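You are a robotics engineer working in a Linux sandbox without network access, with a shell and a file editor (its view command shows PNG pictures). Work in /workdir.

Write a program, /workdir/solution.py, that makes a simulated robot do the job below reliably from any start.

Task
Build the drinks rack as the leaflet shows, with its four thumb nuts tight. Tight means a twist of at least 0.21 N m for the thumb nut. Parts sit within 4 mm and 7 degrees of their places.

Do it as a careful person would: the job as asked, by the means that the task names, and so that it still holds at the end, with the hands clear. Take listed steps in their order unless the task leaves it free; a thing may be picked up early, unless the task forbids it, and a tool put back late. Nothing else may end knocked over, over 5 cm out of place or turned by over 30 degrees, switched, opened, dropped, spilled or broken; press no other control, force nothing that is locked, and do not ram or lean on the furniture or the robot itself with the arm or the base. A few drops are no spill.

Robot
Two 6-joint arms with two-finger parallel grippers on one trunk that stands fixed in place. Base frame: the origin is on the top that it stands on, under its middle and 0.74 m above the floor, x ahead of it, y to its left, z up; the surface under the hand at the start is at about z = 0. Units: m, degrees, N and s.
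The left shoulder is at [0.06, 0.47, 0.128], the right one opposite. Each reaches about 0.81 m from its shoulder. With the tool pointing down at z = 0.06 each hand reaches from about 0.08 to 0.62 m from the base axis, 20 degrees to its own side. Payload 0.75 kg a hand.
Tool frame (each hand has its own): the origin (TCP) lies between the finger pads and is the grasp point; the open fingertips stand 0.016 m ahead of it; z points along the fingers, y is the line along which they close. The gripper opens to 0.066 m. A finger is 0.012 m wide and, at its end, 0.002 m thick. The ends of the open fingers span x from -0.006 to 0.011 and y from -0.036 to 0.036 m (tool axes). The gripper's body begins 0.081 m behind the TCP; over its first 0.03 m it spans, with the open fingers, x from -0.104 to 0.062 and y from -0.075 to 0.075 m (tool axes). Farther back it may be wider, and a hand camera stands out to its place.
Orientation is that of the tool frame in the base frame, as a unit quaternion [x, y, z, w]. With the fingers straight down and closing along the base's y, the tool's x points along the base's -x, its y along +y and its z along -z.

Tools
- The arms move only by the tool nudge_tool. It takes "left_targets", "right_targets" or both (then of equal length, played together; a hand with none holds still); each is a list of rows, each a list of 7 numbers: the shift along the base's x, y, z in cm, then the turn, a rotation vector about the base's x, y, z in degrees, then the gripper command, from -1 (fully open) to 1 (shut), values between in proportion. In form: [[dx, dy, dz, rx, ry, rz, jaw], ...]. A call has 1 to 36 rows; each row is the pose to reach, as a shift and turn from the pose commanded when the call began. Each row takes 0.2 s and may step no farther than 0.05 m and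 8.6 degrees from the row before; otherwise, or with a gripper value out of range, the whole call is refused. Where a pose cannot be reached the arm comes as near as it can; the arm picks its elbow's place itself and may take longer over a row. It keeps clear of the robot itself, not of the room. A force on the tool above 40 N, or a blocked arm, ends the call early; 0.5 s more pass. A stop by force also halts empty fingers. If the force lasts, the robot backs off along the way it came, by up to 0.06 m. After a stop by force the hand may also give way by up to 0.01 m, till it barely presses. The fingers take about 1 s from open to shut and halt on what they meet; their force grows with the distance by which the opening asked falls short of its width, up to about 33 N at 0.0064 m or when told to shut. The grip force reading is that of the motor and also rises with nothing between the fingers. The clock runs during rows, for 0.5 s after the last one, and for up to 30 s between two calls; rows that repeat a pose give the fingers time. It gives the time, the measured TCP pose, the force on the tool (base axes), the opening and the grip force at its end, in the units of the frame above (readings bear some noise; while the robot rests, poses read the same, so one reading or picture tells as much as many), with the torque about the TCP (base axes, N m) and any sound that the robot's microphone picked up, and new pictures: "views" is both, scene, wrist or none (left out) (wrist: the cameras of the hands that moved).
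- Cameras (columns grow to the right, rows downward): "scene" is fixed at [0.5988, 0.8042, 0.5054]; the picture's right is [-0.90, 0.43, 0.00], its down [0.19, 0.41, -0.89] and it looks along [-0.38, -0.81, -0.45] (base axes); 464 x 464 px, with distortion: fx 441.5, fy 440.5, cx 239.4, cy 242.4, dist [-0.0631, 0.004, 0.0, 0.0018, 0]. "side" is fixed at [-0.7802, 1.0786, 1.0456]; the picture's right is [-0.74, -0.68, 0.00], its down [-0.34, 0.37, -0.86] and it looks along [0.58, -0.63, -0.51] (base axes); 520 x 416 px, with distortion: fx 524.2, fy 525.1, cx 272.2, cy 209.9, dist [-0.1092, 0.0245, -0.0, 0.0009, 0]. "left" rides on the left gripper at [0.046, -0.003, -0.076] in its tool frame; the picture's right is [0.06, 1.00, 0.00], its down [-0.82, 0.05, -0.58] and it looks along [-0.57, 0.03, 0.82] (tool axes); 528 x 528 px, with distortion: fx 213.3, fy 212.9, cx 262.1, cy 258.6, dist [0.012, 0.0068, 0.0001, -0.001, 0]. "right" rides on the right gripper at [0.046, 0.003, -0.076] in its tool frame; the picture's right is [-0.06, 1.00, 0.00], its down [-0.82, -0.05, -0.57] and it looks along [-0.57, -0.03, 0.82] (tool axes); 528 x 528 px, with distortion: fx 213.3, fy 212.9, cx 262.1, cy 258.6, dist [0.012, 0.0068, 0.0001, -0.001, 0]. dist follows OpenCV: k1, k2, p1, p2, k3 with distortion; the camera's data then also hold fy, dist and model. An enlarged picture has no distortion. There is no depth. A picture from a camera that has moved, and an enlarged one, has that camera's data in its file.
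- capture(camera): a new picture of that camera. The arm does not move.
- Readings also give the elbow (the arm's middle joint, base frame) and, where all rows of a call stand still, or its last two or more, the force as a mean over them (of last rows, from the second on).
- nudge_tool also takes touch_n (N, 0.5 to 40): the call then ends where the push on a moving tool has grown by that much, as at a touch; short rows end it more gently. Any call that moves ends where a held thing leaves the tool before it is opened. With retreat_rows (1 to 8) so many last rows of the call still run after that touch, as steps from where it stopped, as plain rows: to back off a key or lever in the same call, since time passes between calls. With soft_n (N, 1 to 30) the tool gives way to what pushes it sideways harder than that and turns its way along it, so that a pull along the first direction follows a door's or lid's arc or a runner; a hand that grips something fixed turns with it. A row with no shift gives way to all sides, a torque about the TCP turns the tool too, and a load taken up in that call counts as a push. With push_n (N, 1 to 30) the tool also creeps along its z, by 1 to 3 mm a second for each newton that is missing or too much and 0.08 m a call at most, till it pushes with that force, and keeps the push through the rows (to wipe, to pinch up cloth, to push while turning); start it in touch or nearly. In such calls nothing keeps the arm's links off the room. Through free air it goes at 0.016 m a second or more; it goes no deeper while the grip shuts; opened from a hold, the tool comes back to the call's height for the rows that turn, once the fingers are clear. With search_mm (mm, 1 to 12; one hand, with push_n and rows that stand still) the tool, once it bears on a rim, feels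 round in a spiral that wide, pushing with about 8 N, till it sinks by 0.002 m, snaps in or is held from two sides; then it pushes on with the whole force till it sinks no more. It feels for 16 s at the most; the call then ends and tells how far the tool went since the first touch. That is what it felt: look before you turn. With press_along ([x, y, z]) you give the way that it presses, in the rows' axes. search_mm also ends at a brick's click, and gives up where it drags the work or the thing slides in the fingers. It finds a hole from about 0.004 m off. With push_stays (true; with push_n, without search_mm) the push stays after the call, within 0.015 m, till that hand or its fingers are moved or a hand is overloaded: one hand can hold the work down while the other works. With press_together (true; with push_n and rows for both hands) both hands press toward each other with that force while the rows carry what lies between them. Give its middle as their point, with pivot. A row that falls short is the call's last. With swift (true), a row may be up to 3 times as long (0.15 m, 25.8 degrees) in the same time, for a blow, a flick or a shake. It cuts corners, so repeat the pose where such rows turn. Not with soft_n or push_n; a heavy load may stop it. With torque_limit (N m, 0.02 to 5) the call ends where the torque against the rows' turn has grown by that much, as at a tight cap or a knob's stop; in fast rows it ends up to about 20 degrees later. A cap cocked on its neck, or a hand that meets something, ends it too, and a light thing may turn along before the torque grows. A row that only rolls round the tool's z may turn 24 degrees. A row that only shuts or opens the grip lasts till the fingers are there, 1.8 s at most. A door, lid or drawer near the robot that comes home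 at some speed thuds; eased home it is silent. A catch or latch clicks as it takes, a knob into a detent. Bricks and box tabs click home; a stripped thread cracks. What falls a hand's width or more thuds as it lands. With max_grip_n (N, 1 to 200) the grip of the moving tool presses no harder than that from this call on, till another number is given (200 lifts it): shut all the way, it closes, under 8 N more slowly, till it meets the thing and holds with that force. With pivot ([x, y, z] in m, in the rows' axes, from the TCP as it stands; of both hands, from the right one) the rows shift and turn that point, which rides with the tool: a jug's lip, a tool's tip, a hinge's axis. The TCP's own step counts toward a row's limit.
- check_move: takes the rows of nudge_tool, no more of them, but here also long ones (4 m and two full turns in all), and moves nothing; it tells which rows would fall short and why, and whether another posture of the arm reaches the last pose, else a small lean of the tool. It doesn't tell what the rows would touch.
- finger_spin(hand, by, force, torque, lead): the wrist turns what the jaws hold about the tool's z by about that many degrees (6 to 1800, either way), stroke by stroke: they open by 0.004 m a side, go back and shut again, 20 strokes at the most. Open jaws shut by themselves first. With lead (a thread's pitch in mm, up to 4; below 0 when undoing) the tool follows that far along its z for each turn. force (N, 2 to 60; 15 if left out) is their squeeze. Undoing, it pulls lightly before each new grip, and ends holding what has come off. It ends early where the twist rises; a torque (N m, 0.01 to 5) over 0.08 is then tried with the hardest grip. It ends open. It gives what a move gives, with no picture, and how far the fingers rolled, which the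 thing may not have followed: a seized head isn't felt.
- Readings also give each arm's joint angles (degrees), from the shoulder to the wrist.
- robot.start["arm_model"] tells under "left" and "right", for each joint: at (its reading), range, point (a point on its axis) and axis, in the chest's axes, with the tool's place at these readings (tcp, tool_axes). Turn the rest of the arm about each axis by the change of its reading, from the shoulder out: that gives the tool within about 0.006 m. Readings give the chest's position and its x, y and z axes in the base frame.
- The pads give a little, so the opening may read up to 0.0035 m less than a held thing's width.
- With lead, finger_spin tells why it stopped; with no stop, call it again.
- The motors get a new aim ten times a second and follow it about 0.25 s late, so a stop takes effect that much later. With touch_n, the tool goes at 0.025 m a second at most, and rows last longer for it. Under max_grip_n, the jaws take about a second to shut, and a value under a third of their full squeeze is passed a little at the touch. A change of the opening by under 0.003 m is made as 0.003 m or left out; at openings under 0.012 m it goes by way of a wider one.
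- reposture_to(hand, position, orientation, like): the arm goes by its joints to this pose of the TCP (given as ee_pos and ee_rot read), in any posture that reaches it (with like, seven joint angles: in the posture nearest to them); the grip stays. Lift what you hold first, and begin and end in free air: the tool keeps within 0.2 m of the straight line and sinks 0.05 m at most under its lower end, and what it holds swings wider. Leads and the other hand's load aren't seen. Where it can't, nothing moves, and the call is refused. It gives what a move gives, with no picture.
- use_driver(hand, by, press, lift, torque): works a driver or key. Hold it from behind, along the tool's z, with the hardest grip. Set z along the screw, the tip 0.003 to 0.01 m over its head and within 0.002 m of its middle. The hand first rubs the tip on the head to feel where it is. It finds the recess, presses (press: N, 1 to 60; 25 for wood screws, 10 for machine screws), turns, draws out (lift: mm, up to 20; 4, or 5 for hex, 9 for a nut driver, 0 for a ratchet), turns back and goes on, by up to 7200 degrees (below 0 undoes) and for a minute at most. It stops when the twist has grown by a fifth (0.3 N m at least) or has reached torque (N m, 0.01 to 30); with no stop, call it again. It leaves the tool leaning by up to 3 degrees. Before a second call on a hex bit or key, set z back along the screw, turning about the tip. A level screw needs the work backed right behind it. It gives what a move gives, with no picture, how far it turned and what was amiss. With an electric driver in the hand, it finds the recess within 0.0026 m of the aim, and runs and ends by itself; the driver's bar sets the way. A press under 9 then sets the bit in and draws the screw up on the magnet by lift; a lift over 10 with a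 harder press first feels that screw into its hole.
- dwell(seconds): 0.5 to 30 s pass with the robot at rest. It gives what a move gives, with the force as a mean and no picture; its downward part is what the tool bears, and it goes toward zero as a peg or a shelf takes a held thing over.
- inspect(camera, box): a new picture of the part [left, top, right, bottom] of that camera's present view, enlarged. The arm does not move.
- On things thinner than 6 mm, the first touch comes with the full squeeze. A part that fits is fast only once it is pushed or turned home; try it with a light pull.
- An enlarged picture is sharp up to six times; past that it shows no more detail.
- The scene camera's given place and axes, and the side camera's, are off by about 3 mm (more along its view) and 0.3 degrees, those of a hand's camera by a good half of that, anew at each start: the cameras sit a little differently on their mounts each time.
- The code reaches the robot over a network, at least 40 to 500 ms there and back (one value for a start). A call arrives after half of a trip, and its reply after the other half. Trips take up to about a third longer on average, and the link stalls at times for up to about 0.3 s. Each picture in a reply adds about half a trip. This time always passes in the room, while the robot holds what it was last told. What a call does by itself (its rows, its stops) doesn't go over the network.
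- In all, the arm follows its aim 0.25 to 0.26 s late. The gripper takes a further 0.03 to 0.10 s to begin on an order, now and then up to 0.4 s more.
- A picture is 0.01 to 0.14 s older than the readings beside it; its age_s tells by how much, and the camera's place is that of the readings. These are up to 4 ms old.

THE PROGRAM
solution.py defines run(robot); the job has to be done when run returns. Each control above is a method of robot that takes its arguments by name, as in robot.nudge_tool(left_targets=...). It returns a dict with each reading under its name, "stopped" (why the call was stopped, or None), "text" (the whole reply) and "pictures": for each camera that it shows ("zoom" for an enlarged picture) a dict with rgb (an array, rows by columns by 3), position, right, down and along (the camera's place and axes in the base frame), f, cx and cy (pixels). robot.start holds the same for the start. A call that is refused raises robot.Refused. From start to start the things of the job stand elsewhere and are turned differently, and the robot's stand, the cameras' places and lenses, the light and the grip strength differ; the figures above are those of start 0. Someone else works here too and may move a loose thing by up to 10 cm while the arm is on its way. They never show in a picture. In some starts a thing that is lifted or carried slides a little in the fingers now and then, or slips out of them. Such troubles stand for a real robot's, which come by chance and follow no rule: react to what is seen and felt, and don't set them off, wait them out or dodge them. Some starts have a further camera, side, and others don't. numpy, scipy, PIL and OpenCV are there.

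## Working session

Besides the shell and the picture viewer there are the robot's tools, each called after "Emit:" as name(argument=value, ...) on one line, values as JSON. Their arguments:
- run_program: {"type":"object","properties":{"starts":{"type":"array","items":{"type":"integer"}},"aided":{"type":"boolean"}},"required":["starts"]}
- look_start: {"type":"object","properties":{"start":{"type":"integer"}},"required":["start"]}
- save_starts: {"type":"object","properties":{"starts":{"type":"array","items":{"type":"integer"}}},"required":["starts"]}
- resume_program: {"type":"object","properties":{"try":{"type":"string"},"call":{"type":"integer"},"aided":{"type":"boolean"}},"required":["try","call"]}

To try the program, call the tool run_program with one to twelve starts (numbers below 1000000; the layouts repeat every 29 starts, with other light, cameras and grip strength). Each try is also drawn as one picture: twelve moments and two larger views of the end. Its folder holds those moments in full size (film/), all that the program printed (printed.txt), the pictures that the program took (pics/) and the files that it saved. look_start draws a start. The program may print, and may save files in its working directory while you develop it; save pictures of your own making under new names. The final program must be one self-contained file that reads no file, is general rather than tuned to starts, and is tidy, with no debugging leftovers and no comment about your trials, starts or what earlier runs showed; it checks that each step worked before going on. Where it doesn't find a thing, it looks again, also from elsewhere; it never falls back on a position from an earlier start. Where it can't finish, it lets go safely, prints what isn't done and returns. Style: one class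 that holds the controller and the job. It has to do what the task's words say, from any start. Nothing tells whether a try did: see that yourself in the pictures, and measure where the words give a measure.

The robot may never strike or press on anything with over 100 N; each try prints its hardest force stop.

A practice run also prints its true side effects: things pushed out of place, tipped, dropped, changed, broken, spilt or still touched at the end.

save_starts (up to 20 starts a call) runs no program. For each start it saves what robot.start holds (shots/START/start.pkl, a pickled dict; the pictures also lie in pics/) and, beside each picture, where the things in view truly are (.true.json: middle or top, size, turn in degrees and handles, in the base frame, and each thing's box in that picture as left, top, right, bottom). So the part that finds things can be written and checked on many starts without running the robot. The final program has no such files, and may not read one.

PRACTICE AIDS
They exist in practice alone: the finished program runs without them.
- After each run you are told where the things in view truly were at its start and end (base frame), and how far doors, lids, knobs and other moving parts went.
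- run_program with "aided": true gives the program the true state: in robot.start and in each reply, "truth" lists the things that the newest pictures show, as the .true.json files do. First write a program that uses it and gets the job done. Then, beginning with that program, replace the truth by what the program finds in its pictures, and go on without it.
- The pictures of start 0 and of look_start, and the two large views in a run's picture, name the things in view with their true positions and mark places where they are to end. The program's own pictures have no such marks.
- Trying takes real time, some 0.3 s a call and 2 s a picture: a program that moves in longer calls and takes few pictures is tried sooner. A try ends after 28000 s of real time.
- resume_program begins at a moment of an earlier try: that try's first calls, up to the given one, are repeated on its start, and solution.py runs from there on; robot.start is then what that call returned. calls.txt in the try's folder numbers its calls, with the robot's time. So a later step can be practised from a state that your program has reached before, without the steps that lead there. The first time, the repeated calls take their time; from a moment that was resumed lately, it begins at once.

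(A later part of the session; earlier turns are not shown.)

```bash
cd /workdir; cat dev/core.py
```

```text
from sight import *

# ---------------------------------------------------------------- the arms' figures

JOINT_LOW = np.array([-150, -60, -69, -140, 14, -168]) * DEG
JOINT_HIGH = np.array([150, 66, 80, 140, 122, 168]) * DEG
STIFFNESS = np.array([43, 265, 227, 10.4, 37, 10.4])
FULL_OPEN = .066
# What is estimated for each arm: joint offsets, the stand's place, the camera's mount, and
# joint offsets that hold only near the present posture.
OFFSET, STAND, MOUNT, LOCAL = slice(0, 6), slice(6, 12), slice(12, 18), slice(18, 24)
ARM_DOUBT = np.r_[np.array([1, 1, 1, 2.5, 2.5, 2.5]) * DEG, [5 * MM, 4 * MM, 2 * MM], [.35 * DEG] * 3,
                  [2 * MM] * 3, [.2 * DEG] * 3, np.array([.04, .04, .05, .12, .12, .12]) * DEG]
# A joint trails its command by: bias + direction * (friction + rubbing * |torque|) + give * torque.
TRAIL = np.array([[0, .26, 0, 0], [0, .15, .08, 0], [0, .35, 0, 0], [0, .13, 0, 0], [0, .1, 0, 0], [0, .28, 0, 0]]) * DEG
TRAIL_DOUBT = np.array([[.1, .1, 0, 0], [.6, .12, .03, .15], [.5, .1, 0, .1], [.3, .06, 0, 1], [.3, .06, 0, .6],
                        [.1, .1, 0, 0]]) * DEG


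def doubts(across, height, tilt, yaw):
    """Standard deviations of a pose, given in mm and degrees."""
    return np.array([across * MM, across * MM, height * MM, tilt * DEG, tilt * DEG, yaw * DEG])


def middle_of(thing):
    return (thing.shape.low + thing.shape.high) / 2


def carry_over(T, centre):
    """Turns a small twist in the frame T into a twist about centre in the outer frame."""
    R, A = T[:3, :3], np.zeros((6, 6))
    A[:3, :3] = A[3:, 3:] = R
    A[:3, 3:] = np.cross(R.T, centre - T[:3, 3]).T
    return A


class Core:
    def wake_up(self, robot):
        self.robot = robot
        self.everything, self.caution = [], 0
        self.doubt = np.zeros((0, 0))
        self.left, self.right = self.arms = [self.new_arm(name) for name in ('left', 'right')]
        self.take_readings(robot.start)
        for arm in self.arms:
            picture = robot.start['pictures'][arm.name]
            arm.mount = inverse(pose(arm.shoulder) @ links(arm.q)[6]) @ self.camera_pose(picture)
            arm.lens = Record(f=picture['f'], centre=np.array([picture['cx'], picture['cy']]),
                              size=len(picture['rgb']))
            arm.seen_at = arm.q

    def log(self, *a):
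        pass

    # ------------------------------------------------------------ what is believed

    def new_states(self, deviations):
        start = len(self.doubt)
        self.doubt = np.pad(self.doubt, (0, len(deviations)))
        self.doubt[start:, start:] = np.diag(deviations ** 2)
        return np.arange(start, len(self.doubt))

    def new_arm(self, name):
        start = self.robot.start
        shoulder = np.add(start['chest position'], start['arm_model'][name]['point'][1])
        return Record(name=name, kind='arm', shoulder=shoulder, shape=SHAPES['grasp'], T=None, aim=None, rest=None, lost=True,
                      errors=np.zeros(len(ARM_DOUBT)), states=self.new_states(ARM_DOUBT), opening=FULL_OPEN,
                      fingers_seen=False, light=0., idle=[.07], trail=TRAIL.copy(),
                      trail_doubt=np.array([np.diag(row ** 2) for row in TRAIL_DOUBT]))

    def new_thing(self, kind, T=None, deviations=np.zeros(6), parent=None):
        thing = Record(kind=kind, shape=SHAPES[kind], states=self.new_states(np.zeros(6)), parent=None, T=None,
                       last=None, errand=None, fallen=False)
        self.everything.append(thing)
        if T is not None:
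            self.believe(thing, T, deviations, parent)
        return thing

    @property
    def things(self):
        """The things whose place is known."""
        return [thing for thing in self.everything if self.known(thing)]

    def known(self, thing):
        return thing is None or thing.kind == 'arm' or thing.T is not None and self.known(thing.parent)

    def believe(self, thing, T, deviations, parent=None, frame=None):
        """Sets a thing at T in its parent, forgetting what was known of its pose."""
        thing.T, thing.parent = T, parent
        self.doubt[thing.states] = self.doubt[:, thing.states] = 0
        self.loosen(thing, deviations, frame)

    def loosen(self, thing, deviations, frame=None):
        """Adds to the doubt on a thing's pose; the deviations hold in frame (the parent's axes at the thing)."""
        A = carry_over(inverse(thing.T) @ (pose(thing.T[:3, 3]) if frame is None else frame), np.zeros(3))
        self.doubt[np.ix_(thing.states, thing.states)] += A * deviations ** 2 @ A.T

    def lose(self, thing, fallen=False):
        thing.last, thing.T, thing.parent = self.where(thing)[:3, 3], None, None
        thing.fallen |= fallen

    def held(self, arm):
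        return next((thing for thing in self.things if thing.parent is arm), None)

    @staticmethod
    def holds(arm):
        return max(arm.grip.width - 4.5 * MM, MM) < arm.width < arm.grip.width + 3 * MM

    def where(self, thing):
        if thing is None:
            return np.eye(4)
        return self.frames(thing, thing.q)[6] if thing.kind == 'arm' else self.where(thing.parent) @ thing.T

    def family(self, thing):
        """The thing with all that stands on it, or an arm with what it holds."""
        return [thing] + [t for child in self.things if child.parent is thing for t in self.family(child)]

    def stand(self, arm):
        return pose(arm.shoulder) @ twist(arm.errors[STAND])

    def frames(self, arm, q):
        """Where the links and the tool truly are when the joints read q."""
        return self.stand(arm) @ np.array(links(q + arm.errors[OFFSET] + arm.errors[LOCAL]))

    def posture(self, arm, T, margin=0.):
        """The joint readings that truly bring the tool to T, or None if it is out of reach."""
        q = joints_for(inverse(self.stand(arm)) @ T)
        if q is not None:
            q = q - arm.errors[OFFSET] - arm.errors[LOCAL]
            if (q > JOINT_LOW + margin).all() and (q < JOINT_HIGH - margin).all():
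                return q
        return None

    def sensitivity(self, thing, centre):
        """How a thing or a tool moves (a twist about centre) with each of the estimated figures."""
        J = np.zeros((6, len(self.doubt)))
        while thing is not None and thing.kind != 'arm':
            J[:, thing.states] = carry_over(self.where(thing), centre)
            thing = thing.parent
        if thing is not None:
            joints = np.array([carry_over(T, centre)[:, 3 + axis]
                               for T, axis in zip(self.frames(thing, thing.q), JOINT_AXES)]).T
            J[:, thing.states[OFFSET]] = J[:, thing.states[LOCAL]] = joints
            J[:, thing.states[STAND]] = carry_over(self.stand(thing), centre)
        return J

    # ------------------------------------------------------------ seeing

    @staticmethod
    def camera_pose(picture):
        U, _, V = np.linalg.svd(np.c_[picture['right'], picture['down'], picture['along']])
        return pose(picture['position'], U @ V)

    def camera(self, arm, tool=None):
        return (self.where(arm) if tool is None else tool) @ arm.mount @ twist(arm.errors[MOUNT])

    def photograph(self, arm, points=None, border=.012):
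        """A picture of the hand's camera, enlarged to show the given points."""
        size = arm.lens.size
        box = [0, 0, size, size]
        if points is not None:
            points = apply(inverse(self.camera(arm)), points)
            points[:, 2] = np.maximum(points[:, 2], .02)
            pixels, extra = project(arm.lens, points), arm.lens.f * border / points[:, 2:]
            low, high = np.clip((pixels - extra).min(0), 0, size), np.clip((pixels + extra).max(0), 0, size)
            side = int(np.clip((high - low).max(), size / 4, size))
            corner = np.clip((low + high - side) / 2, 0, size - side).astype(int)
            box = [*corner.tolist(), *(corner + side).tolist()]
        picture = self.robot.inspect(camera=arm.name, box=box)['pictures']['zoom']
        q = joints_for(pose(-arm.shoulder) @ self.camera_pose(picture) @ inverse(arm.mount))
        arm.q = arm.q if q is None else q
        for each in self.arms:
            self.fade(each)
        view = Record(arm=arm, f=picture['f'], centre=np.array([picture['cx'], picture['cy']]),
                      size=np.array(picture['rgb'].shape[1::-1]), up=self.camera(arm)[2, :3],
                      image=cv2.GaussianBlur(picture['rgb'].astype(np.float32), (0, 0), .6) + 8)
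        self.log('picture', view, picture)
        return view

    def fade(self, arm):
        """Forgets the local joint offsets as far as the arm has moved since the last picture."""
        keep, local = np.exp(-np.abs(arm.q - arm.seen_at).sum() / .5), arm.states[LOCAL]
        arm.seen_at = arm.q
        arm.errors[LOCAL] *= keep
        self.doubt[local] *= keep
        self.doubt[:, local] *= keep
        self.doubt[local, local] += (1 - keep ** 2) * ARM_DOUBT[LOCAL] ** 2

    def other(self, arm):
        return self.right if arm is self.left else self.left

    def scene(self, arm, tool=None):
        """All known shapes in the frame of this hand's camera: the things first, then its own fingers."""
        other, tool = self.other(arm), self.where(arm) if tool is None else tool
        shapes = [(thing.shape, self.where(thing)) for thing in self.things]
        shapes += [(FINGERS[side], T @ pose((0, side * hand.width / 2, 0)))
                   for hand, T in ((arm, tool), (other, self.where(other))) for side in (-1, 1)]
        shapes += [(SHAPES['table'], np.eye(4)), (SHAPES['hand'], self.where(other))]
        to_camera = inverse(self.camera(arm, tool))
        return [(form, to_camera @ T) for form, T in shapes]

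    def compare(self, view, thing):
        """Matches a thing with what stands on it, or the hand's own fingertips, to the picture."""
        arm, camera = view.arm, self.camera(view.arm)
        centre = apply(self.where(thing), middle_of(thing))
        J = self.sensitivity(thing, centre) - self.sensitivity(arm, centre)
        J[:, arm.states[MOUNT]] -= carry_over(camera, centre)
        J = carry_over(pose(axes=camera[:3, :3].T), np.zeros(3)) @ J
        doubt = J @ self.doubt @ J.T + np.diag(doubts(.15, .25, .08, .08) ** 2)
        group = self.family(thing)
        which = [k for k, t in enumerate(self.things + [arm, arm]) if any(t is member for member in group)]
        fit = match(view, self.scene(arm), which, apply(inverse(camera), centre), doubt)
        fit.J, fit.doubt, fit.T = J, doubt, thing.T
        fit.surprise = np.sqrt(fit.step @ np.linalg.solve(doubt, fit.step))
        return fit

    def accept(self, fit):
        """Corrects all beliefs by a match."""
        prior = np.linalg.inv(fit.doubt)
        gain = self.doubt @ fit.J.T @ prior
        self.doubt -= gain @ (fit.doubt - np.linalg.inv(fit.information + prior)) @ gain.T
        self.doubt = (self.doubt + self.doubt.T) / 2
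        change = gain @ fit.step
        for arm in self.arms:
            arm.errors += change[arm.states]
        for thing in self.things:
            thing.T = thing.T @ twist(change[thing.states])

    def measure(self, view, thing, guesses=(), least=.6, count=12, enough=1.):
        """Looks for a thing where it is believed to be, and at the guesses. True if the picture shows it."""
        believed, best, thing.astray = thing.T, None, True
        for thing.T in (believed, *guesses):
            fit = self.compare(view, thing)
            fit.good = fit.score > least and fit.count >= count and fit.surprise < 6
            thing.astray &= fit.score < .35 and fit.count >= count
            self.log('measure', view, thing, fit)
            if fit.good and (best is None or fit.score > best.score + .02):
                best = fit
                if fit.score > enough:
                    break
        thing.T = believed if best is None else best.T
        if best is not None:
            self.accept(best)
        return best is not None

    # ------------------------------------------------------------ moving

    def take_readings(self, reply):
        for arm in self.arms:
            axes = Rotation.from_quat(reply[arm.name + '_ee_rot']).as_matrix()
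            q = joints_for(pose(np.array(reply[arm.name + '_ee_pos']) - arm.shoulder, axes))
            arm.q = arm.q if q is None else q
            arm.width = reply[arm.name + '_gripper_width']
            arm.squeeze = reply[arm.name + '_finger_force']
        self.reply = reply

    def reposture(self, arm, q):
        """Goes to q by an absolute command, after which the commanded pose is known again."""
        T = pose(arm.shoulder) @ links(q)[6]
        mirror = -1 if arm is self.left else 1
        like = np.array([mirror * q[0], q[1], 0, q[2] + np.pi / 2, mirror * q[3], q[4], mirror * q[5]]) / DEG
        self.take_readings(self.robot.reposture_to(
            hand=arm.name, position=T[:3, 3].tolist(), orientation=Rotation.from_matrix(T[:3, :3]).as_quat().tolist(),
            like=like.tolist()))
        arm.aim, arm.rest, arm.lost = q, q, False

    @staticmethod
    def trail_terms(q, direction):
        torque = gravity(q)
        return np.c_[np.ones(6), direction, direction * np.abs(torque), torque - [0, 3, 3.8, 0, 0, 0]]

    def resting_aim(self, arm, q=None):
        """The command that holds the arm at q, or where it is, with no joint straining against its friction."""
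        q = arm.q if q is None else q
        return q + (arm.trail * self.trail_terms(q, np.zeros(6))).sum(1)

    @staticmethod
    def targets(origin, postures, opening):
        """Rows for the robot's tools: the shifts and turns from the posture origin to the postures."""
        origin = links(origin)[6]
        return [[*(100 * (T - origin)[:3, 3]).tolist(), *(turn_of(T @ inverse(origin)) / DEG).tolist(),
                 1 - 2 * opening / FULL_OPEN] for T in (links(q)[6] for q in postures)]

    def play(self, arm, aims, **options):
        """Sends the commanded postures as rows. False if the arm was stopped on its way."""
        if arm.aim is None:
            arm.aim, arm.lost = self.resting_aim(arm), True
        rows, last = [], arm.aim
        for aim in aims:
            count, widest = 1, 8 * DEG if (aim - last)[:5].any() else 22 * DEG
            while True:
                poses = [links(last + (aim - last) * k / count)[6] for k in range(count + 1)]
                steps = np.array([np.r_[(b - a)[:3, 3], turn_of(b @ inverse(a))] for a, b in zip(poses, poses[1:])])
                size = max(np.linalg.norm(steps[:, :3], axis=1).max() / .045,
                           np.linalg.norm(steps[:, 3:], axis=1).max() / widest)
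                if size < 1:
                    break
                count = int(count * size) + 1
            rows += [last + (aim - last) * (k + 1) / count for k in range(count)]
            last = aim
        while rows:
            targets = list(takewhile(lambda row: np.linalg.norm(row[3:6]) < 160,
                                     self.targets(arm.aim, rows[:36], arm.opening)))
            reply = self.robot.nudge_tool(**{arm.name + '_targets': targets}, views='none', **options)
            self.take_readings(reply)
            arm.aim, rows = rows[len(targets) - 1], rows[len(targets):]
            self.log('reply', arm, reply)
            arm.stop = reply['stopped'] or ('out of reach' if 'out of reach' in reply['text'] else '')
            if "robot's body" in reply['text']:
                self.caution = min(self.caution + 3 * MM, 15 * MM)
            if arm.stop:
                arm.aim = None
                self.take_readings(self.robot.dwell(seconds=1))
                arm.rest = self.resting_aim(arm)
            thing = self.held(arm)
            if thing is not None and not self.holds(arm):
                self.lose(thing, fallen=True)
                raise RuntimeError(f'the {thing.kind} slipped out of the fingers')
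            if arm.stop:
                return False
        return True

    def follow(self, arm, path, push=None, free=True):
        """Moves through the postures of path, leading each joint by what it is expected to trail.

        With push, the tool presses with that force at the end."""
        start, last, aims, direction = arm.q, arm.q, [], np.zeros(6)
        for q in path:
            direction = np.clip(direction + (q - last) / (.04 * DEG), -1, 1)
            terms, last = self.trail_terms(q, direction), q
            aims.append(q + (arm.trail * terms).sum(1))
        if push is not None:
            lead = jacobian(last)[:3].T @ push / STIFFNESS
            aims += [aims[-1] + lead * share for share in (.5, 1, 1)]
        arm.rest = self.resting_aim(arm, last)
        if not self.play(arm, aims):
            return False
        if push is not None:
            arm.rest = self.resting_aim(arm)
        elif free:
            self.log('trail', arm, last, direction)
            for j in np.flatnonzero(np.abs(direction) == 1):
                doubt = arm.trail_doubt[j]
                doubt[0, 0] += (.04 * DEG) ** 2 + (.25 * DEG) ** 2 * min(np.abs(last - start).sum(), 1)
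                gain = doubt @ terms[j] / (terms[j] @ doubt @ terms[j] + (.1 * DEG) ** 2)
                arm.trail[j] += gain * np.clip(last[j] - arm.q[j], -3 * DEG, 3 * DEG)
                doubt -= np.outer(gain, terms[j] @ doubt)
        return True
```

```bash
cd /workdir; cat dev/plan.py
```

```text
from core import *

# ---------------------------------------------------------------- room taken up by an arm

def finger_points():
    """Points on one shut finger (on the side of +y), in the tool's frame."""
    points = []
    for z in np.linspace(16, -80, 13):
        low, high, inner, outer = (np.interp(-z, (-16, 40, 61, 82), row) for row in
                                   ((-2, -16, -21, -22), (10, 21, 28, 22), (0, 5, 5, 5), (2.5, 24, 28, 29)))
        points += [(x, y, z) for x in np.linspace(low, high, 2 if z > -8 else 4) for y in (inner, outer)]
    return np.array(points) * MM


FINGER_POINTS = finger_points()
# Balls (x, y, z, radius) round the gripper's body, in the tool's frame, and round the arm's links.
BODY_BALLS = np.array([(x, y, -95, 18) for x in (-12, 12) for y in range(-63, 64, 18)]
                      + [(x, y, z, 21) for x, z in ((-96, -110), (-74, -118), (-50, -122)) for y in (-10, 10)]
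                      + [(48, 0, -85, 17), (32, 0, -92, 15), (0, 0, -130, 38), (0, 0, -160, 42), (0, 0, -195, 52)]) * MM
FOREARM_BALLS = np.array([(x, 0, 0, 48 if x > 170 or x < 40 else 32) for x in range(0, 300, 35)]) * MM
UPPER_BALLS = np.array([(0, 0, z, 42) for z in range(60, 301, 40)]) * MM
# The robot keeps its hands off its own body: heights, and the radii of the barred zones there.
PEDESTAL_ZONE, MAST_ZONE = ((.09, .11, .18, .22), (.116, .06, .06, 0)), ((.045, .11), (.063, .03))
MAST_FOOT, MAST_LEAN = .08, 16 * DEG

TAG_COLOURS = ('green', 'blue', 'purple', 'red', 'orange', 'yellow')
SMALL = TAG_COLOURS + ('nut',)
PAD = np.array([3.5, 0, 8]) * MM
JOINT_REACH = np.array([.5, .5, .45, .25, .25, .18])
# Ways to grip: the part's axis along which the fingers close, its width there, the point down to
# which the fingertips go (mm), and how much less the grip is liked.
GRIPS = dict(
    divider=[(1, 5, (0, 0, 16), 0), (1, 5, (22, 0, 16), 1), (1, 5, (-22, 0, 16), 1), (1, 5, (0, 0, 26), 1)],
    post=[(axis, 20, (0, 0, z), cost) for axis in (0, 1) for z, cost in ((120, .5), (100, 0), (78, .2))],
    sign=[(0, 5, (0, 0, 18), 0), (0, 5, (0, 0, 32), 1)],
    deck=[(1, 12, (2, y, FLOOR + .8), 0) for y in (43, -43)],
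    **{colour: [(0, 12, (0, 0, 11), 0), (1, 36, (0, 0, 11), 1.)] for colour in TAG_COLOURS})
NUT_WIDTH = 28.3 * MM
TURNS = dict(post=4, sign=1, deck=1, nut=6)
DEPTH = dict(divider=.012, sign=.012, post=.028, deck=.016, nut=.007, **{colour: .008 for colour in TAG_COLOURS})


def pad_height(tilt):
    """How far the middle of the pads is over the fingertips' lowest corner, at a tilt in degrees."""
    return (8 * np.cos(tilt * DEG) + 5.5 * np.sin(abs(tilt) * DEG)) * MM


def grips_for(kind):
    """Tool poses in the part's frame."""
    if kind == 'nut':
        axes = [(pointing(yaw * DEG, tilt * DEG), tilt) for yaw in range(0, 360, 20) for tilt in (0, 20, 35)]
        return [Record(T=pose(.011 * UP - R @ PAD, R), width=NUT_WIDTH, cost=tilt / 30, tilt=tilt) for R, tilt in axes]
    grips = []
    for axis, width, point, cost in GRIPS[kind]:
        for yaw in (0, 180):
            for tilt in range(-80, 81, 10):
                axes = pointing((yaw + 90 * (1 - axis)) * DEG, tilt * DEG)
                pad = np.array(point) * MM + pad_height(tilt) * UP
                grips.append(Record(T=pose(pad - axes @ PAD, axes), width=width * MM, tilt=tilt,
                                    cost=cost + (tilt / 40) ** 2 * (1 if tilt > 0 else 1.5)))
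    return grips


def loose_grips(kind, T):
    """Grips from above on a part that lies at T in any way, with the fingertips just over what it lies on."""
    low, high = SHAPES[kind].boxes[0]
    middle, floor = apply(T, (low + high) / 2), apply(T, SHAPES[kind].corners)[:, 2].min()
    ways = [UP, -UP] + [spin(2, yaw * DEG)[0] for yaw in range(0, 360, 30 if kind == 'nut' else 90)]
    grips = []
    for way, tilt, shift in product(ways, (0, 20, -20, 35, -35), (0,) if kind == 'nut' else (0, .28, -.28)):
        width = NUT_WIDTH if kind == 'nut' and not way[2] else np.abs(way) @ (high - low)
        closing = T[:3, :3] @ way
        if width < FULL_OPEN - .004 and abs(closing[2]) < .4:
            across = unit(np.cross(closing, -UP))
            axes = np.c_[across, closing, np.cross(across, closing)] @ spin(1, tilt * DEG)
            pad = middle + shift * across * (np.abs(across @ T[:3, :3]) @ (high - low))
            pad[2] = max(pad[2], floor + pad_height(tilt) + 1.5 * MM)
            grips.append(Record(T=inverse(T) @ pose(pad - axes @ PAD, axes), width=width, tilt=tilt,
                                cost=(tilt / 30) ** 2 + abs(shift)))
    return grips


def hull_points(form):
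    """Points along the edges of a shape's boxes."""
    points = []
    for low, high in form.boxes:
        ticks = [np.linspace(a, b, int((b - a) / .02) + 2) for a, b in zip(low, high)]
        grid = np.stack(np.meshgrid(*ticks), -1).reshape(-1, 3)
        points.append(grid[((grid == low) | (grid == high)).sum(1) >= 2])
    return np.concatenate(points)


def awkwardness(q):
    _, _, elbow, forearm, pitch, roll = q / DEG
    return ((forearm / 70) ** 2 + (roll / 200) ** 2 + (max(0, 40 - pitch) / 20) ** 2
            + (max(0, -35 - elbow, elbow - 60) / 20) ** 2)


def hands_apart(first, second):
    """Whether two hands can grip one part at a time, and each of them come and go with open fingers."""
    for (a, b), back in product(((first, second), (second, first)), (0, .02, .04)):
        T = inverse(b.T) @ a.T @ pose((0, 0, -back))
        finger = np.concatenate([FINGER_POINTS + (0, a.width / 2 + spare, 0) for spare in (0, .009)])
        points = apply(T, np.r_[finger, finger * [1, -1, 1]])
        for side, form in FINGERS.items():
            outside = (points - (0, side * b.width / 2, 0)) @ form.planes[:, :3].T - form.planes[:, 3]
            if np.maximum.reduceat(outside, form.first, 1).min() < 4 * MM:
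                return False
        balls = np.r_[np.c_[points, np.zeros(len(points))], np.c_[apply(T, BODY_BALLS[:, :3]), BODY_BALLS[:, 3]]]
        if (cdist(balls[:, :3], BODY_BALLS[:, :3]) - balls[:, 3:] - BODY_BALLS[:, 3]).min() < .02:
            return False
    return True


class Planner(Core):
    def furnish(self):
        for arm in self.arms:
            self.new_thing('housing', pose(arm.shoulder * [1, 1, 0]))
        for kind, place in (('pedestal', self.left.shoulder), ('pedestal', self.right.shoulder), ('foot', UP)):
            for k in range(4):
                self.new_thing(kind, pose(place * [1, 1, 0], spin(2, k * np.pi / 4)))
        self.new_thing('mast', pose(MAST_FOOT * UP, spin(1, -MAST_LEAN)))
        self.random = np.random.default_rng(0)
        self.grips = {kind: grips_for(kind) for kind in DEPTH}

    def balls(self, arm, q, opening, load=None):
        """Balls round the hand with its load, the forearm and the upper arm."""
        frames = self.frames(arm, q)
        finger = FINGER_POINTS + (0, opening / 2, 0)
        points = np.r_[finger, finger * [1, -1, 1], np.zeros((0, 3)) if load is None else load]
        hand = np.r_[BODY_BALLS, np.c_[points, np.full(len(points), MM)]]
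        return [np.c_[apply(frames[link], balls[:, :3]), balls[:, 3]]
                for link, balls in ((6, hand), (2, FOREARM_BALLS), (1, UPPER_BALLS))]

    def load(self, arm):
        thing = self.held(arm)
        return None if thing is None else apply(thing.T, hull_points(thing.shape))

    def obstacles(self, arm, ignore=(), both=True):
        """What this arm has to keep clear of: the boxes of all things and, with both, the other arm."""
        skipped = list(ignore) + self.family(arm) + ([] if both else self.family(self.other(arm)))
        shapes = [(SHAPES[kind], np.eye(4)) for kind in ('table', 'room')]
        shapes += [(thing.shape, self.where(thing)) for thing in self.things if not any(thing is t for t in skipped)]
        if self.base.T is None or self.tray.T is None:
            shapes.append((SHAPES['clutter'], np.eye(4)))
        other = self.other(arm)
        return Record(centres=np.concatenate([apply(T, form.boxes.mean(1)) for form, T in shapes]),
                      axes=np.concatenate([np.tile(T[:3, :3], (len(form.boxes), 1, 1)) for form, T in shapes]),
                      halves=np.concatenate([(form.boxes[:, 1] - form.boxes[:, 0]) / 2 for form, _ in shapes]),
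                      balls=np.concatenate(self.balls(other, other.q, other.width)) if both else None, guarded=True)

    @staticmethod
    def gap(balls, room):
        """The least distance from the balls to the boxes, if it is under 5 cm."""
        middle = (balls[:, :3].min(0) + balls[:, :3].max(0)) / 2
        radius = (np.linalg.norm(balls[:, :3] - middle, axis=1) + balls[:, 3]).max()
        outside = np.abs(np.einsum('bi,bij->bj', middle - room.centres, room.axes)) - room.halves
        near = np.linalg.norm(np.maximum(outside, 0), axis=1) < radius + .05
        if not near.any():
            return .05
        outside = np.abs((balls[:, :3] - room.centres[near, None]) @ room.axes[near]) - room.halves[near, None]
        return min(.05, (np.sqrt((np.maximum(outside, 0) ** 2).sum(2).min(0)) - balls[:, 3]).min())

    def guard_gap(self, arm, hand):
        """How far a hand's balls are outside the zones round the pedestal and the mast that the robot keeps it out of."""
        x, y, z, radius = hand[:len(BODY_BALLS) + 2 * len(FINGER_POINTS)].T
        pedestal = np.hypot(x - arm.shoulder[0], y - arm.shoulder[1]) - np.interp(z, *PEDESTAL_ZONE)
        mast = np.hypot(x - np.minimum((MAST_FOOT - z) * np.tan(MAST_LEAN), 0), y) - np.interp(z, *MAST_ZONE)
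        return (np.minimum(pedestal, mast) - radius).min() - self.caution

    def clearance(self, arm, q, room, opening, load=None):
        hand, forearm, upper = self.balls(arm, q, opening, load)
        gap = min(self.gap(balls, room) for balls in (hand, forearm, upper[2:]))
        if room.guarded:
            gap = min(gap, self.guard_gap(arm, hand))
        pairs = [(hand, upper)]
        if room.balls is not None:
            pairs.append((np.r_[hand[:len(BODY_BALLS)], hand[len(BODY_BALLS)::3], forearm, upper], room.balls[::2]))
        for a, b in pairs:
            gap = min(gap, (cdist(a[:, :3], b[:, :3]) - a[:, 3:] - b[:, 3]).min() - .02)
        return gap

    # ------------------------------------------------------------ paths

    def line(self, arm, start, end, step=.01, margin=0.):
        """Postures that take the tool straight from start to end, or None."""
        motion = untwist(end @ inverse(start), start[:3, 3])
        count = int(max(np.linalg.norm(motion[:3]) / step, np.linalg.norm(motion[3:]) / (6 * DEG))) + 1
        path = [self.posture(arm, twist(motion * (k + 1) / count, start[:3, 3]) @ start, margin) for k in range(count)]
        if any(q is None for q in path) or np.abs(np.diff(path, axis=0)).max(initial=0) > 1:
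            return None
        return path

    @staticmethod
    def between(a, b, step):
        """Postures on the straight way in joint space, about step metres apart."""
        count = int(np.linalg.norm((b - a) * JOINT_REACH) / step) + 1
        return [a + (b - a) * (k + 1) / count for k in range(count)]

    def detours(self, arm, goal):
        """Postures by way of which the arm may get to goal: at first those just over the straight way."""
        start, end = (self.frames(arm, q)[6] for q in (arm.q, goal))
        poses = [raised(T, height) for height in (.03, .06, .1, .14, .18, .22) for T in (start, end)]
        for spread in np.linspace(.5, 3, 240):
            along, turned = self.random.uniform(-.1, 1.1, 2)
            place = start[:3, 3] + along * (end - start)[:3, 3] + self.random.normal(size=3) * .04 * spread
            place[2] = max(start[2, 3], end[2, 3]) + self.random.uniform(-.02, .08) * spread
            poses.append(pose(place, turn(turned * turn_of(end @ inverse(start))) @ start[:3, :3]))
        for k, T in enumerate(poses):
            T = self.eased(arm, T, 12)
            if T is not None:
                yield self.posture(arm, T)
            if k > 60:
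                q = arm.q + (goal - arm.q) * self.random.uniform(-.1, 1.1, 6)
                q += (self.random.normal(size=6) * [.15, .2, .2, .15, .15, .15] - [0, .2, .1, 0, 0, 0]) * k / 100
                yield np.clip(q, JOINT_LOW, JOINT_HIGH)

    def route(self, arm, goal):
        """Corners of a short clear way through joint space to the posture goal, or None."""
        room, load, opening = self.obstacles(arm), self.load(arm), max(arm.opening, arm.width)
        ends = [(q, self.clearance(arm, q, room, opening, load)) for q in (arm.q, goal)]
        stops = [arm.q, goal]

        def free(q):
            wanted = min([.022] + [gap - MM + .02 * np.abs(q - end).max() for end, gap in ends])
            return self.clearance(arm, q, room, opening, load) > wanted

        @cache
        def joined(a, b):
            way = self.between(stops[a], stops[b], .015)
            return all(free(way[k]) for k in np.argsort([-(k & -k) for k in range(1, len(way) + 1)]))

        detours = filter(free, self.detours(arm, goal))
        for count in (0, 35, 90):
            stops += islice(detours, count)
            spans = cdist(stops * JOINT_REACH, stops * JOINT_REACH) + .02
            queue, reached = [(0, 0, [0])], set()
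            while queue:
                _, length, way = heappop(queue)
                if way[-1] in reached or len(way) > 1 and not joined(*way[-2:]):
                    continue
                if way[-1] == 1:
                    return [stops[k] for k in way[1:]]
                reached.add(way[-1])
                for k, span in enumerate(spans[way[-1]]):
                    heappush(queue, (length + span + spans[k, 1], length + span, way + [k]))
        return None

    # ------------------------------------------------------------ choosing grips

    def eased(self, arm, T, most=25):
        """T, leaned away from the shoulder as far as it takes to reach it; None if that is more than most."""
        axis = unit(np.cross(T[:3, 3] - arm.shoulder, UP))
        for lean in range(0, most + 1):
            leaned = pose(T[:3, 3], turn(axis * lean * DEG) @ T[:3, :3])
            if self.posture(arm, leaned, 2 * DEG) is not None:
                return leaned
        return None

    def strain(self, arm, T, kind):
        """How awkward it is to set a part in, or take it out, with the tool at T; infinite if the arm can't."""
        q = self.posture(arm, T, 3 * DEG)
        if q is None:
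            return np.inf
        above = self.eased(arm, raised(T, DEPTH[kind] + .004), 4) if kind == 'nut' else raised(T, DEPTH[kind] + .03)
        higher = None if above is None else self.posture(arm, above, 2 * DEG)
        if higher is None or np.abs(q - higher).max() > 1:
            return np.inf
        return awkwardness(q)

    def fits(self, arm, T, grip, room):
        """The widest of the usual openings with which the hand is clear at T and on its way out, or None."""
        poses = [self.eased(arm, P) for P in (T, raised(T, .04), T @ pose((0, 0, -.03)))]
        if all(P is not None for P in poses):
            for spare in (.018, .010):
                opening = min(grip.width + spare, FULL_OPEN)
                if all(self.clearance(arm, self.posture(arm, P), room, opening) > 0 for P in poses):
                    return opening
        return None

    def options(self, thing, places, grips):
        """The arms and grips that reach a thing at any of the places, the easiest first."""
        found = [Record(arm=arm, grip=grip, place=T, cost=grip.cost + self.strain(arm, T @ grip.T, thing.kind))
                 for grip in grips for T in places if (T @ grip.T)[2, 2] < -.3 for arm in self.arms]
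        return sorted((option for option in found if np.isfinite(option.cost)), key=lambda option: option.cost)

    def plan(self, thing, goals):
        """How to take a thing to one of the goals or else to a halt on the way, or None.

        Gives the arm and grip that take it and those that put it; they differ if it has to be stood up."""
        rooms = {arm.name: self.obstacles(arm, [thing], both=False) for arm in self.arms}
        here, grips, checked = self.where(thing), self.grips[thing.kind], {}

        def clear(option, place):
            arm, T = option.arm, place @ option.grip.T
            key = (arm.name, T.tobytes())
            if key not in checked:
                checked[key] = self.fits(arm, T, option.grip, rooms[arm.name]) is not None
            return checked[key]

        def best_clear(options, count):
            return list(islice((option for option in options if clear(option, option.place)), count))

        if here[2, 2] < .7:
            halts = list(islice(self.halts(thing), 24))
            takes = best_clear(self.options(thing, [here], loose_grips(thing.kind, here)), 24)
            return self.handover(thing, takes, self.options(thing, halts or goals, grips), clear, bool(halts))
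        takes = self.options(thing, [here], grips)
        puts = [put for put in self.options(thing, goals, grips) if thing.kind != 'nut' or put.grip.tilt == 0]
        pairs = sorted(((take, put) for take in takes for put in puts if take.arm is put.arm and take.grip is put.grip),
                       key=lambda pair: pair[0].cost + pair[1].cost)
        best = next((Record(take=take, put=put, place=put.place, cost=take.cost + put.cost, halt=False)
                     for take, put in pairs if clear(take, here) and clear(put, put.place)), None)
        if best is not None and best.cost < 9:
            return best
        takes, puts = best_clear(takes, 12), best_clear(puts, 12)
        for halt in islice(self.halts(thing), 150 if takes and puts else 0):
            legs = []
            for choices in (takes, puts):
                ranked = sorted(((option.cost + self.strain(option.arm, halt @ option.grip.T, thing.kind), option)
                                 for option in choices), key=lambda entry: entry[0])
                legs.append([entry for entry in ranked if np.isfinite(entry[0])])
            if all(legs) and (best is None or 6 + legs[0][0][0] + legs[1][0][0] < best.cost - .2):
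                legs = [next((entry for entry in leg if clear(entry[1], halt)), None) for leg in legs]
                if all(legs) and (best is None or 6 + legs[0][0] + legs[1][0] < best.cost):
                    take = legs[0][1]
                    best = Record(take=take, put=take, place=halt, cost=6 + legs[0][0] + legs[1][0], halt=True)
        return best

    def handover(self, thing, takes, puts, clear, halt):
        """A plan in which one hand takes a lying thing and holds it out for the other, or None."""
        pairs = sorted(((take, put) for take in takes for put in puts if take.arm is not put.arm),
                       key=lambda pair: pair[0].cost + pair[1].cost)
        apart, plans = {}, []
        for take, put in pairs:
            key = (take.arm.name, id(take.grip), id(put.grip))
            if key not in apart:
                apart[key] = hands_apart(take.grip, put.grip)
            if apart[key] and clear(put, put.place):
                apart[key] = False
                cost, meeting = self.meeting(thing, take, put)
                plans.append(Record(take=take, put=put, meeting=meeting, place=put.place, halt=halt,
                                    cost=12 + take.cost + put.cost + cost))
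            if len(plans) > 5 and any(np.isfinite(plan.cost) for plan in plans) or len(plans) > 40:
                break
        return min((plan for plan in plans if np.isfinite(plan.cost)), key=lambda plan: plan.cost, default=None)

    def meeting(self, thing, *hands):
        """The cost and the pose of the easiest place in the air where both hands can hold a thing."""
        best, points = (np.inf, None), hull_points(thing.shape)
        stations = [(hand.arm, hand.grip.T @ pose((0, 0, -back)), self.obstacles(hand.arm, [thing], both=False))
                    for hand in hands for back in (0, .08)]
        for axes in Rotation.random(700, self.random).as_matrix():
            T = pose(self.random.uniform((.12, -.12, .14), (.32, .12, .4)), axes)
            postures = [self.posture(arm, T @ tool, 6 * DEG) for arm, tool, _ in stations]
            if all(q is not None for q in postures):
                cost = sum(map(awkwardness, postures)) / 2 + 10 * T[2, 3]
                if cost < best[0] and all(self.clearance(arm, q, room, FULL_OPEN, apply(inverse(tool), points)) > .035
                                          for q, (arm, tool, room) in zip(postures, stations)):
                    best = cost, T
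        return best

    def pinch(self, thing):
        """A leaning pinch, however it is turned, with which to drag a part away from the robot's body, or None."""
        pad = apply(self.where(thing), middle_of(thing))
        outward = min(((pad - body)[:2] for body in (self.left.shoulder, self.right.shoulder, UP)), key=np.linalg.norm)
        choices = []
        for arm, skew, tilt in product(self.arms, (0, 20, -20, 40, -40), (-38, 38, -25, 25)):
            bearing = np.arctan2(outward[1], outward[0]) + skew * DEG
            axes, way = pointing(bearing + np.pi * (tilt > 0), tilt * DEG), .055 * spin(2, bearing)[:, 0]
            T = pose((*pad[:2], max(pad[2], pad_height(tilt) + 3 * MM)) - axes @ PAD, axes)
            postures = [self.posture(arm, P, 2 * DEG) for P in (T, pose(way) @ T, pose(way) @ T @ pose((0, 0, -.06)))]
            room = self.obstacles(arm, [thing], both=False)
            room.guarded = False
            if all(q is not None and self.clearance(arm, q, room, FULL_OPEN - .01) > 0 for q in postures):
                choices.append(Record(arm=arm, way=way, grip=Record(T=inverse(self.where(thing)) @ T),
                                      gap=self.guard_gap(arm, self.balls(arm, postures[0], 0)[0]) - abs(skew) * 1e-4))
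        return max(choices, key=lambda choice: choice.gap, default=None) if np.linalg.norm(outward) < .18 else None

    def halts(self, thing):
        """Free poses on the table where a thing can be stood up, those between the arms first."""
        if thing.kind in ('divider', 'sign'):
            return
        room, points = self.obstacles(self.left, [thing], both=False), hull_points(thing.shape)
        for field in ('centres', 'axes', 'halves'):
            setattr(room, field, getattr(room, field)[1:])
        spots = [(x, y, 0) for x in np.arange(.08, .5, .03) for y in np.arange(-.42, .43, .03)]
        for spot in sorted(spots, key=lambda spot: np.hypot(spot[0] - .17, 2 * spot[1])):
            for yaw in range(0, 360, 90 if thing.kind == 'nut' else 30):
                T = pose(spot, spin(2, yaw * DEG))
                if self.gap(np.c_[apply(T, points), np.zeros(len(points))], room) > .025:
                    yield T
```

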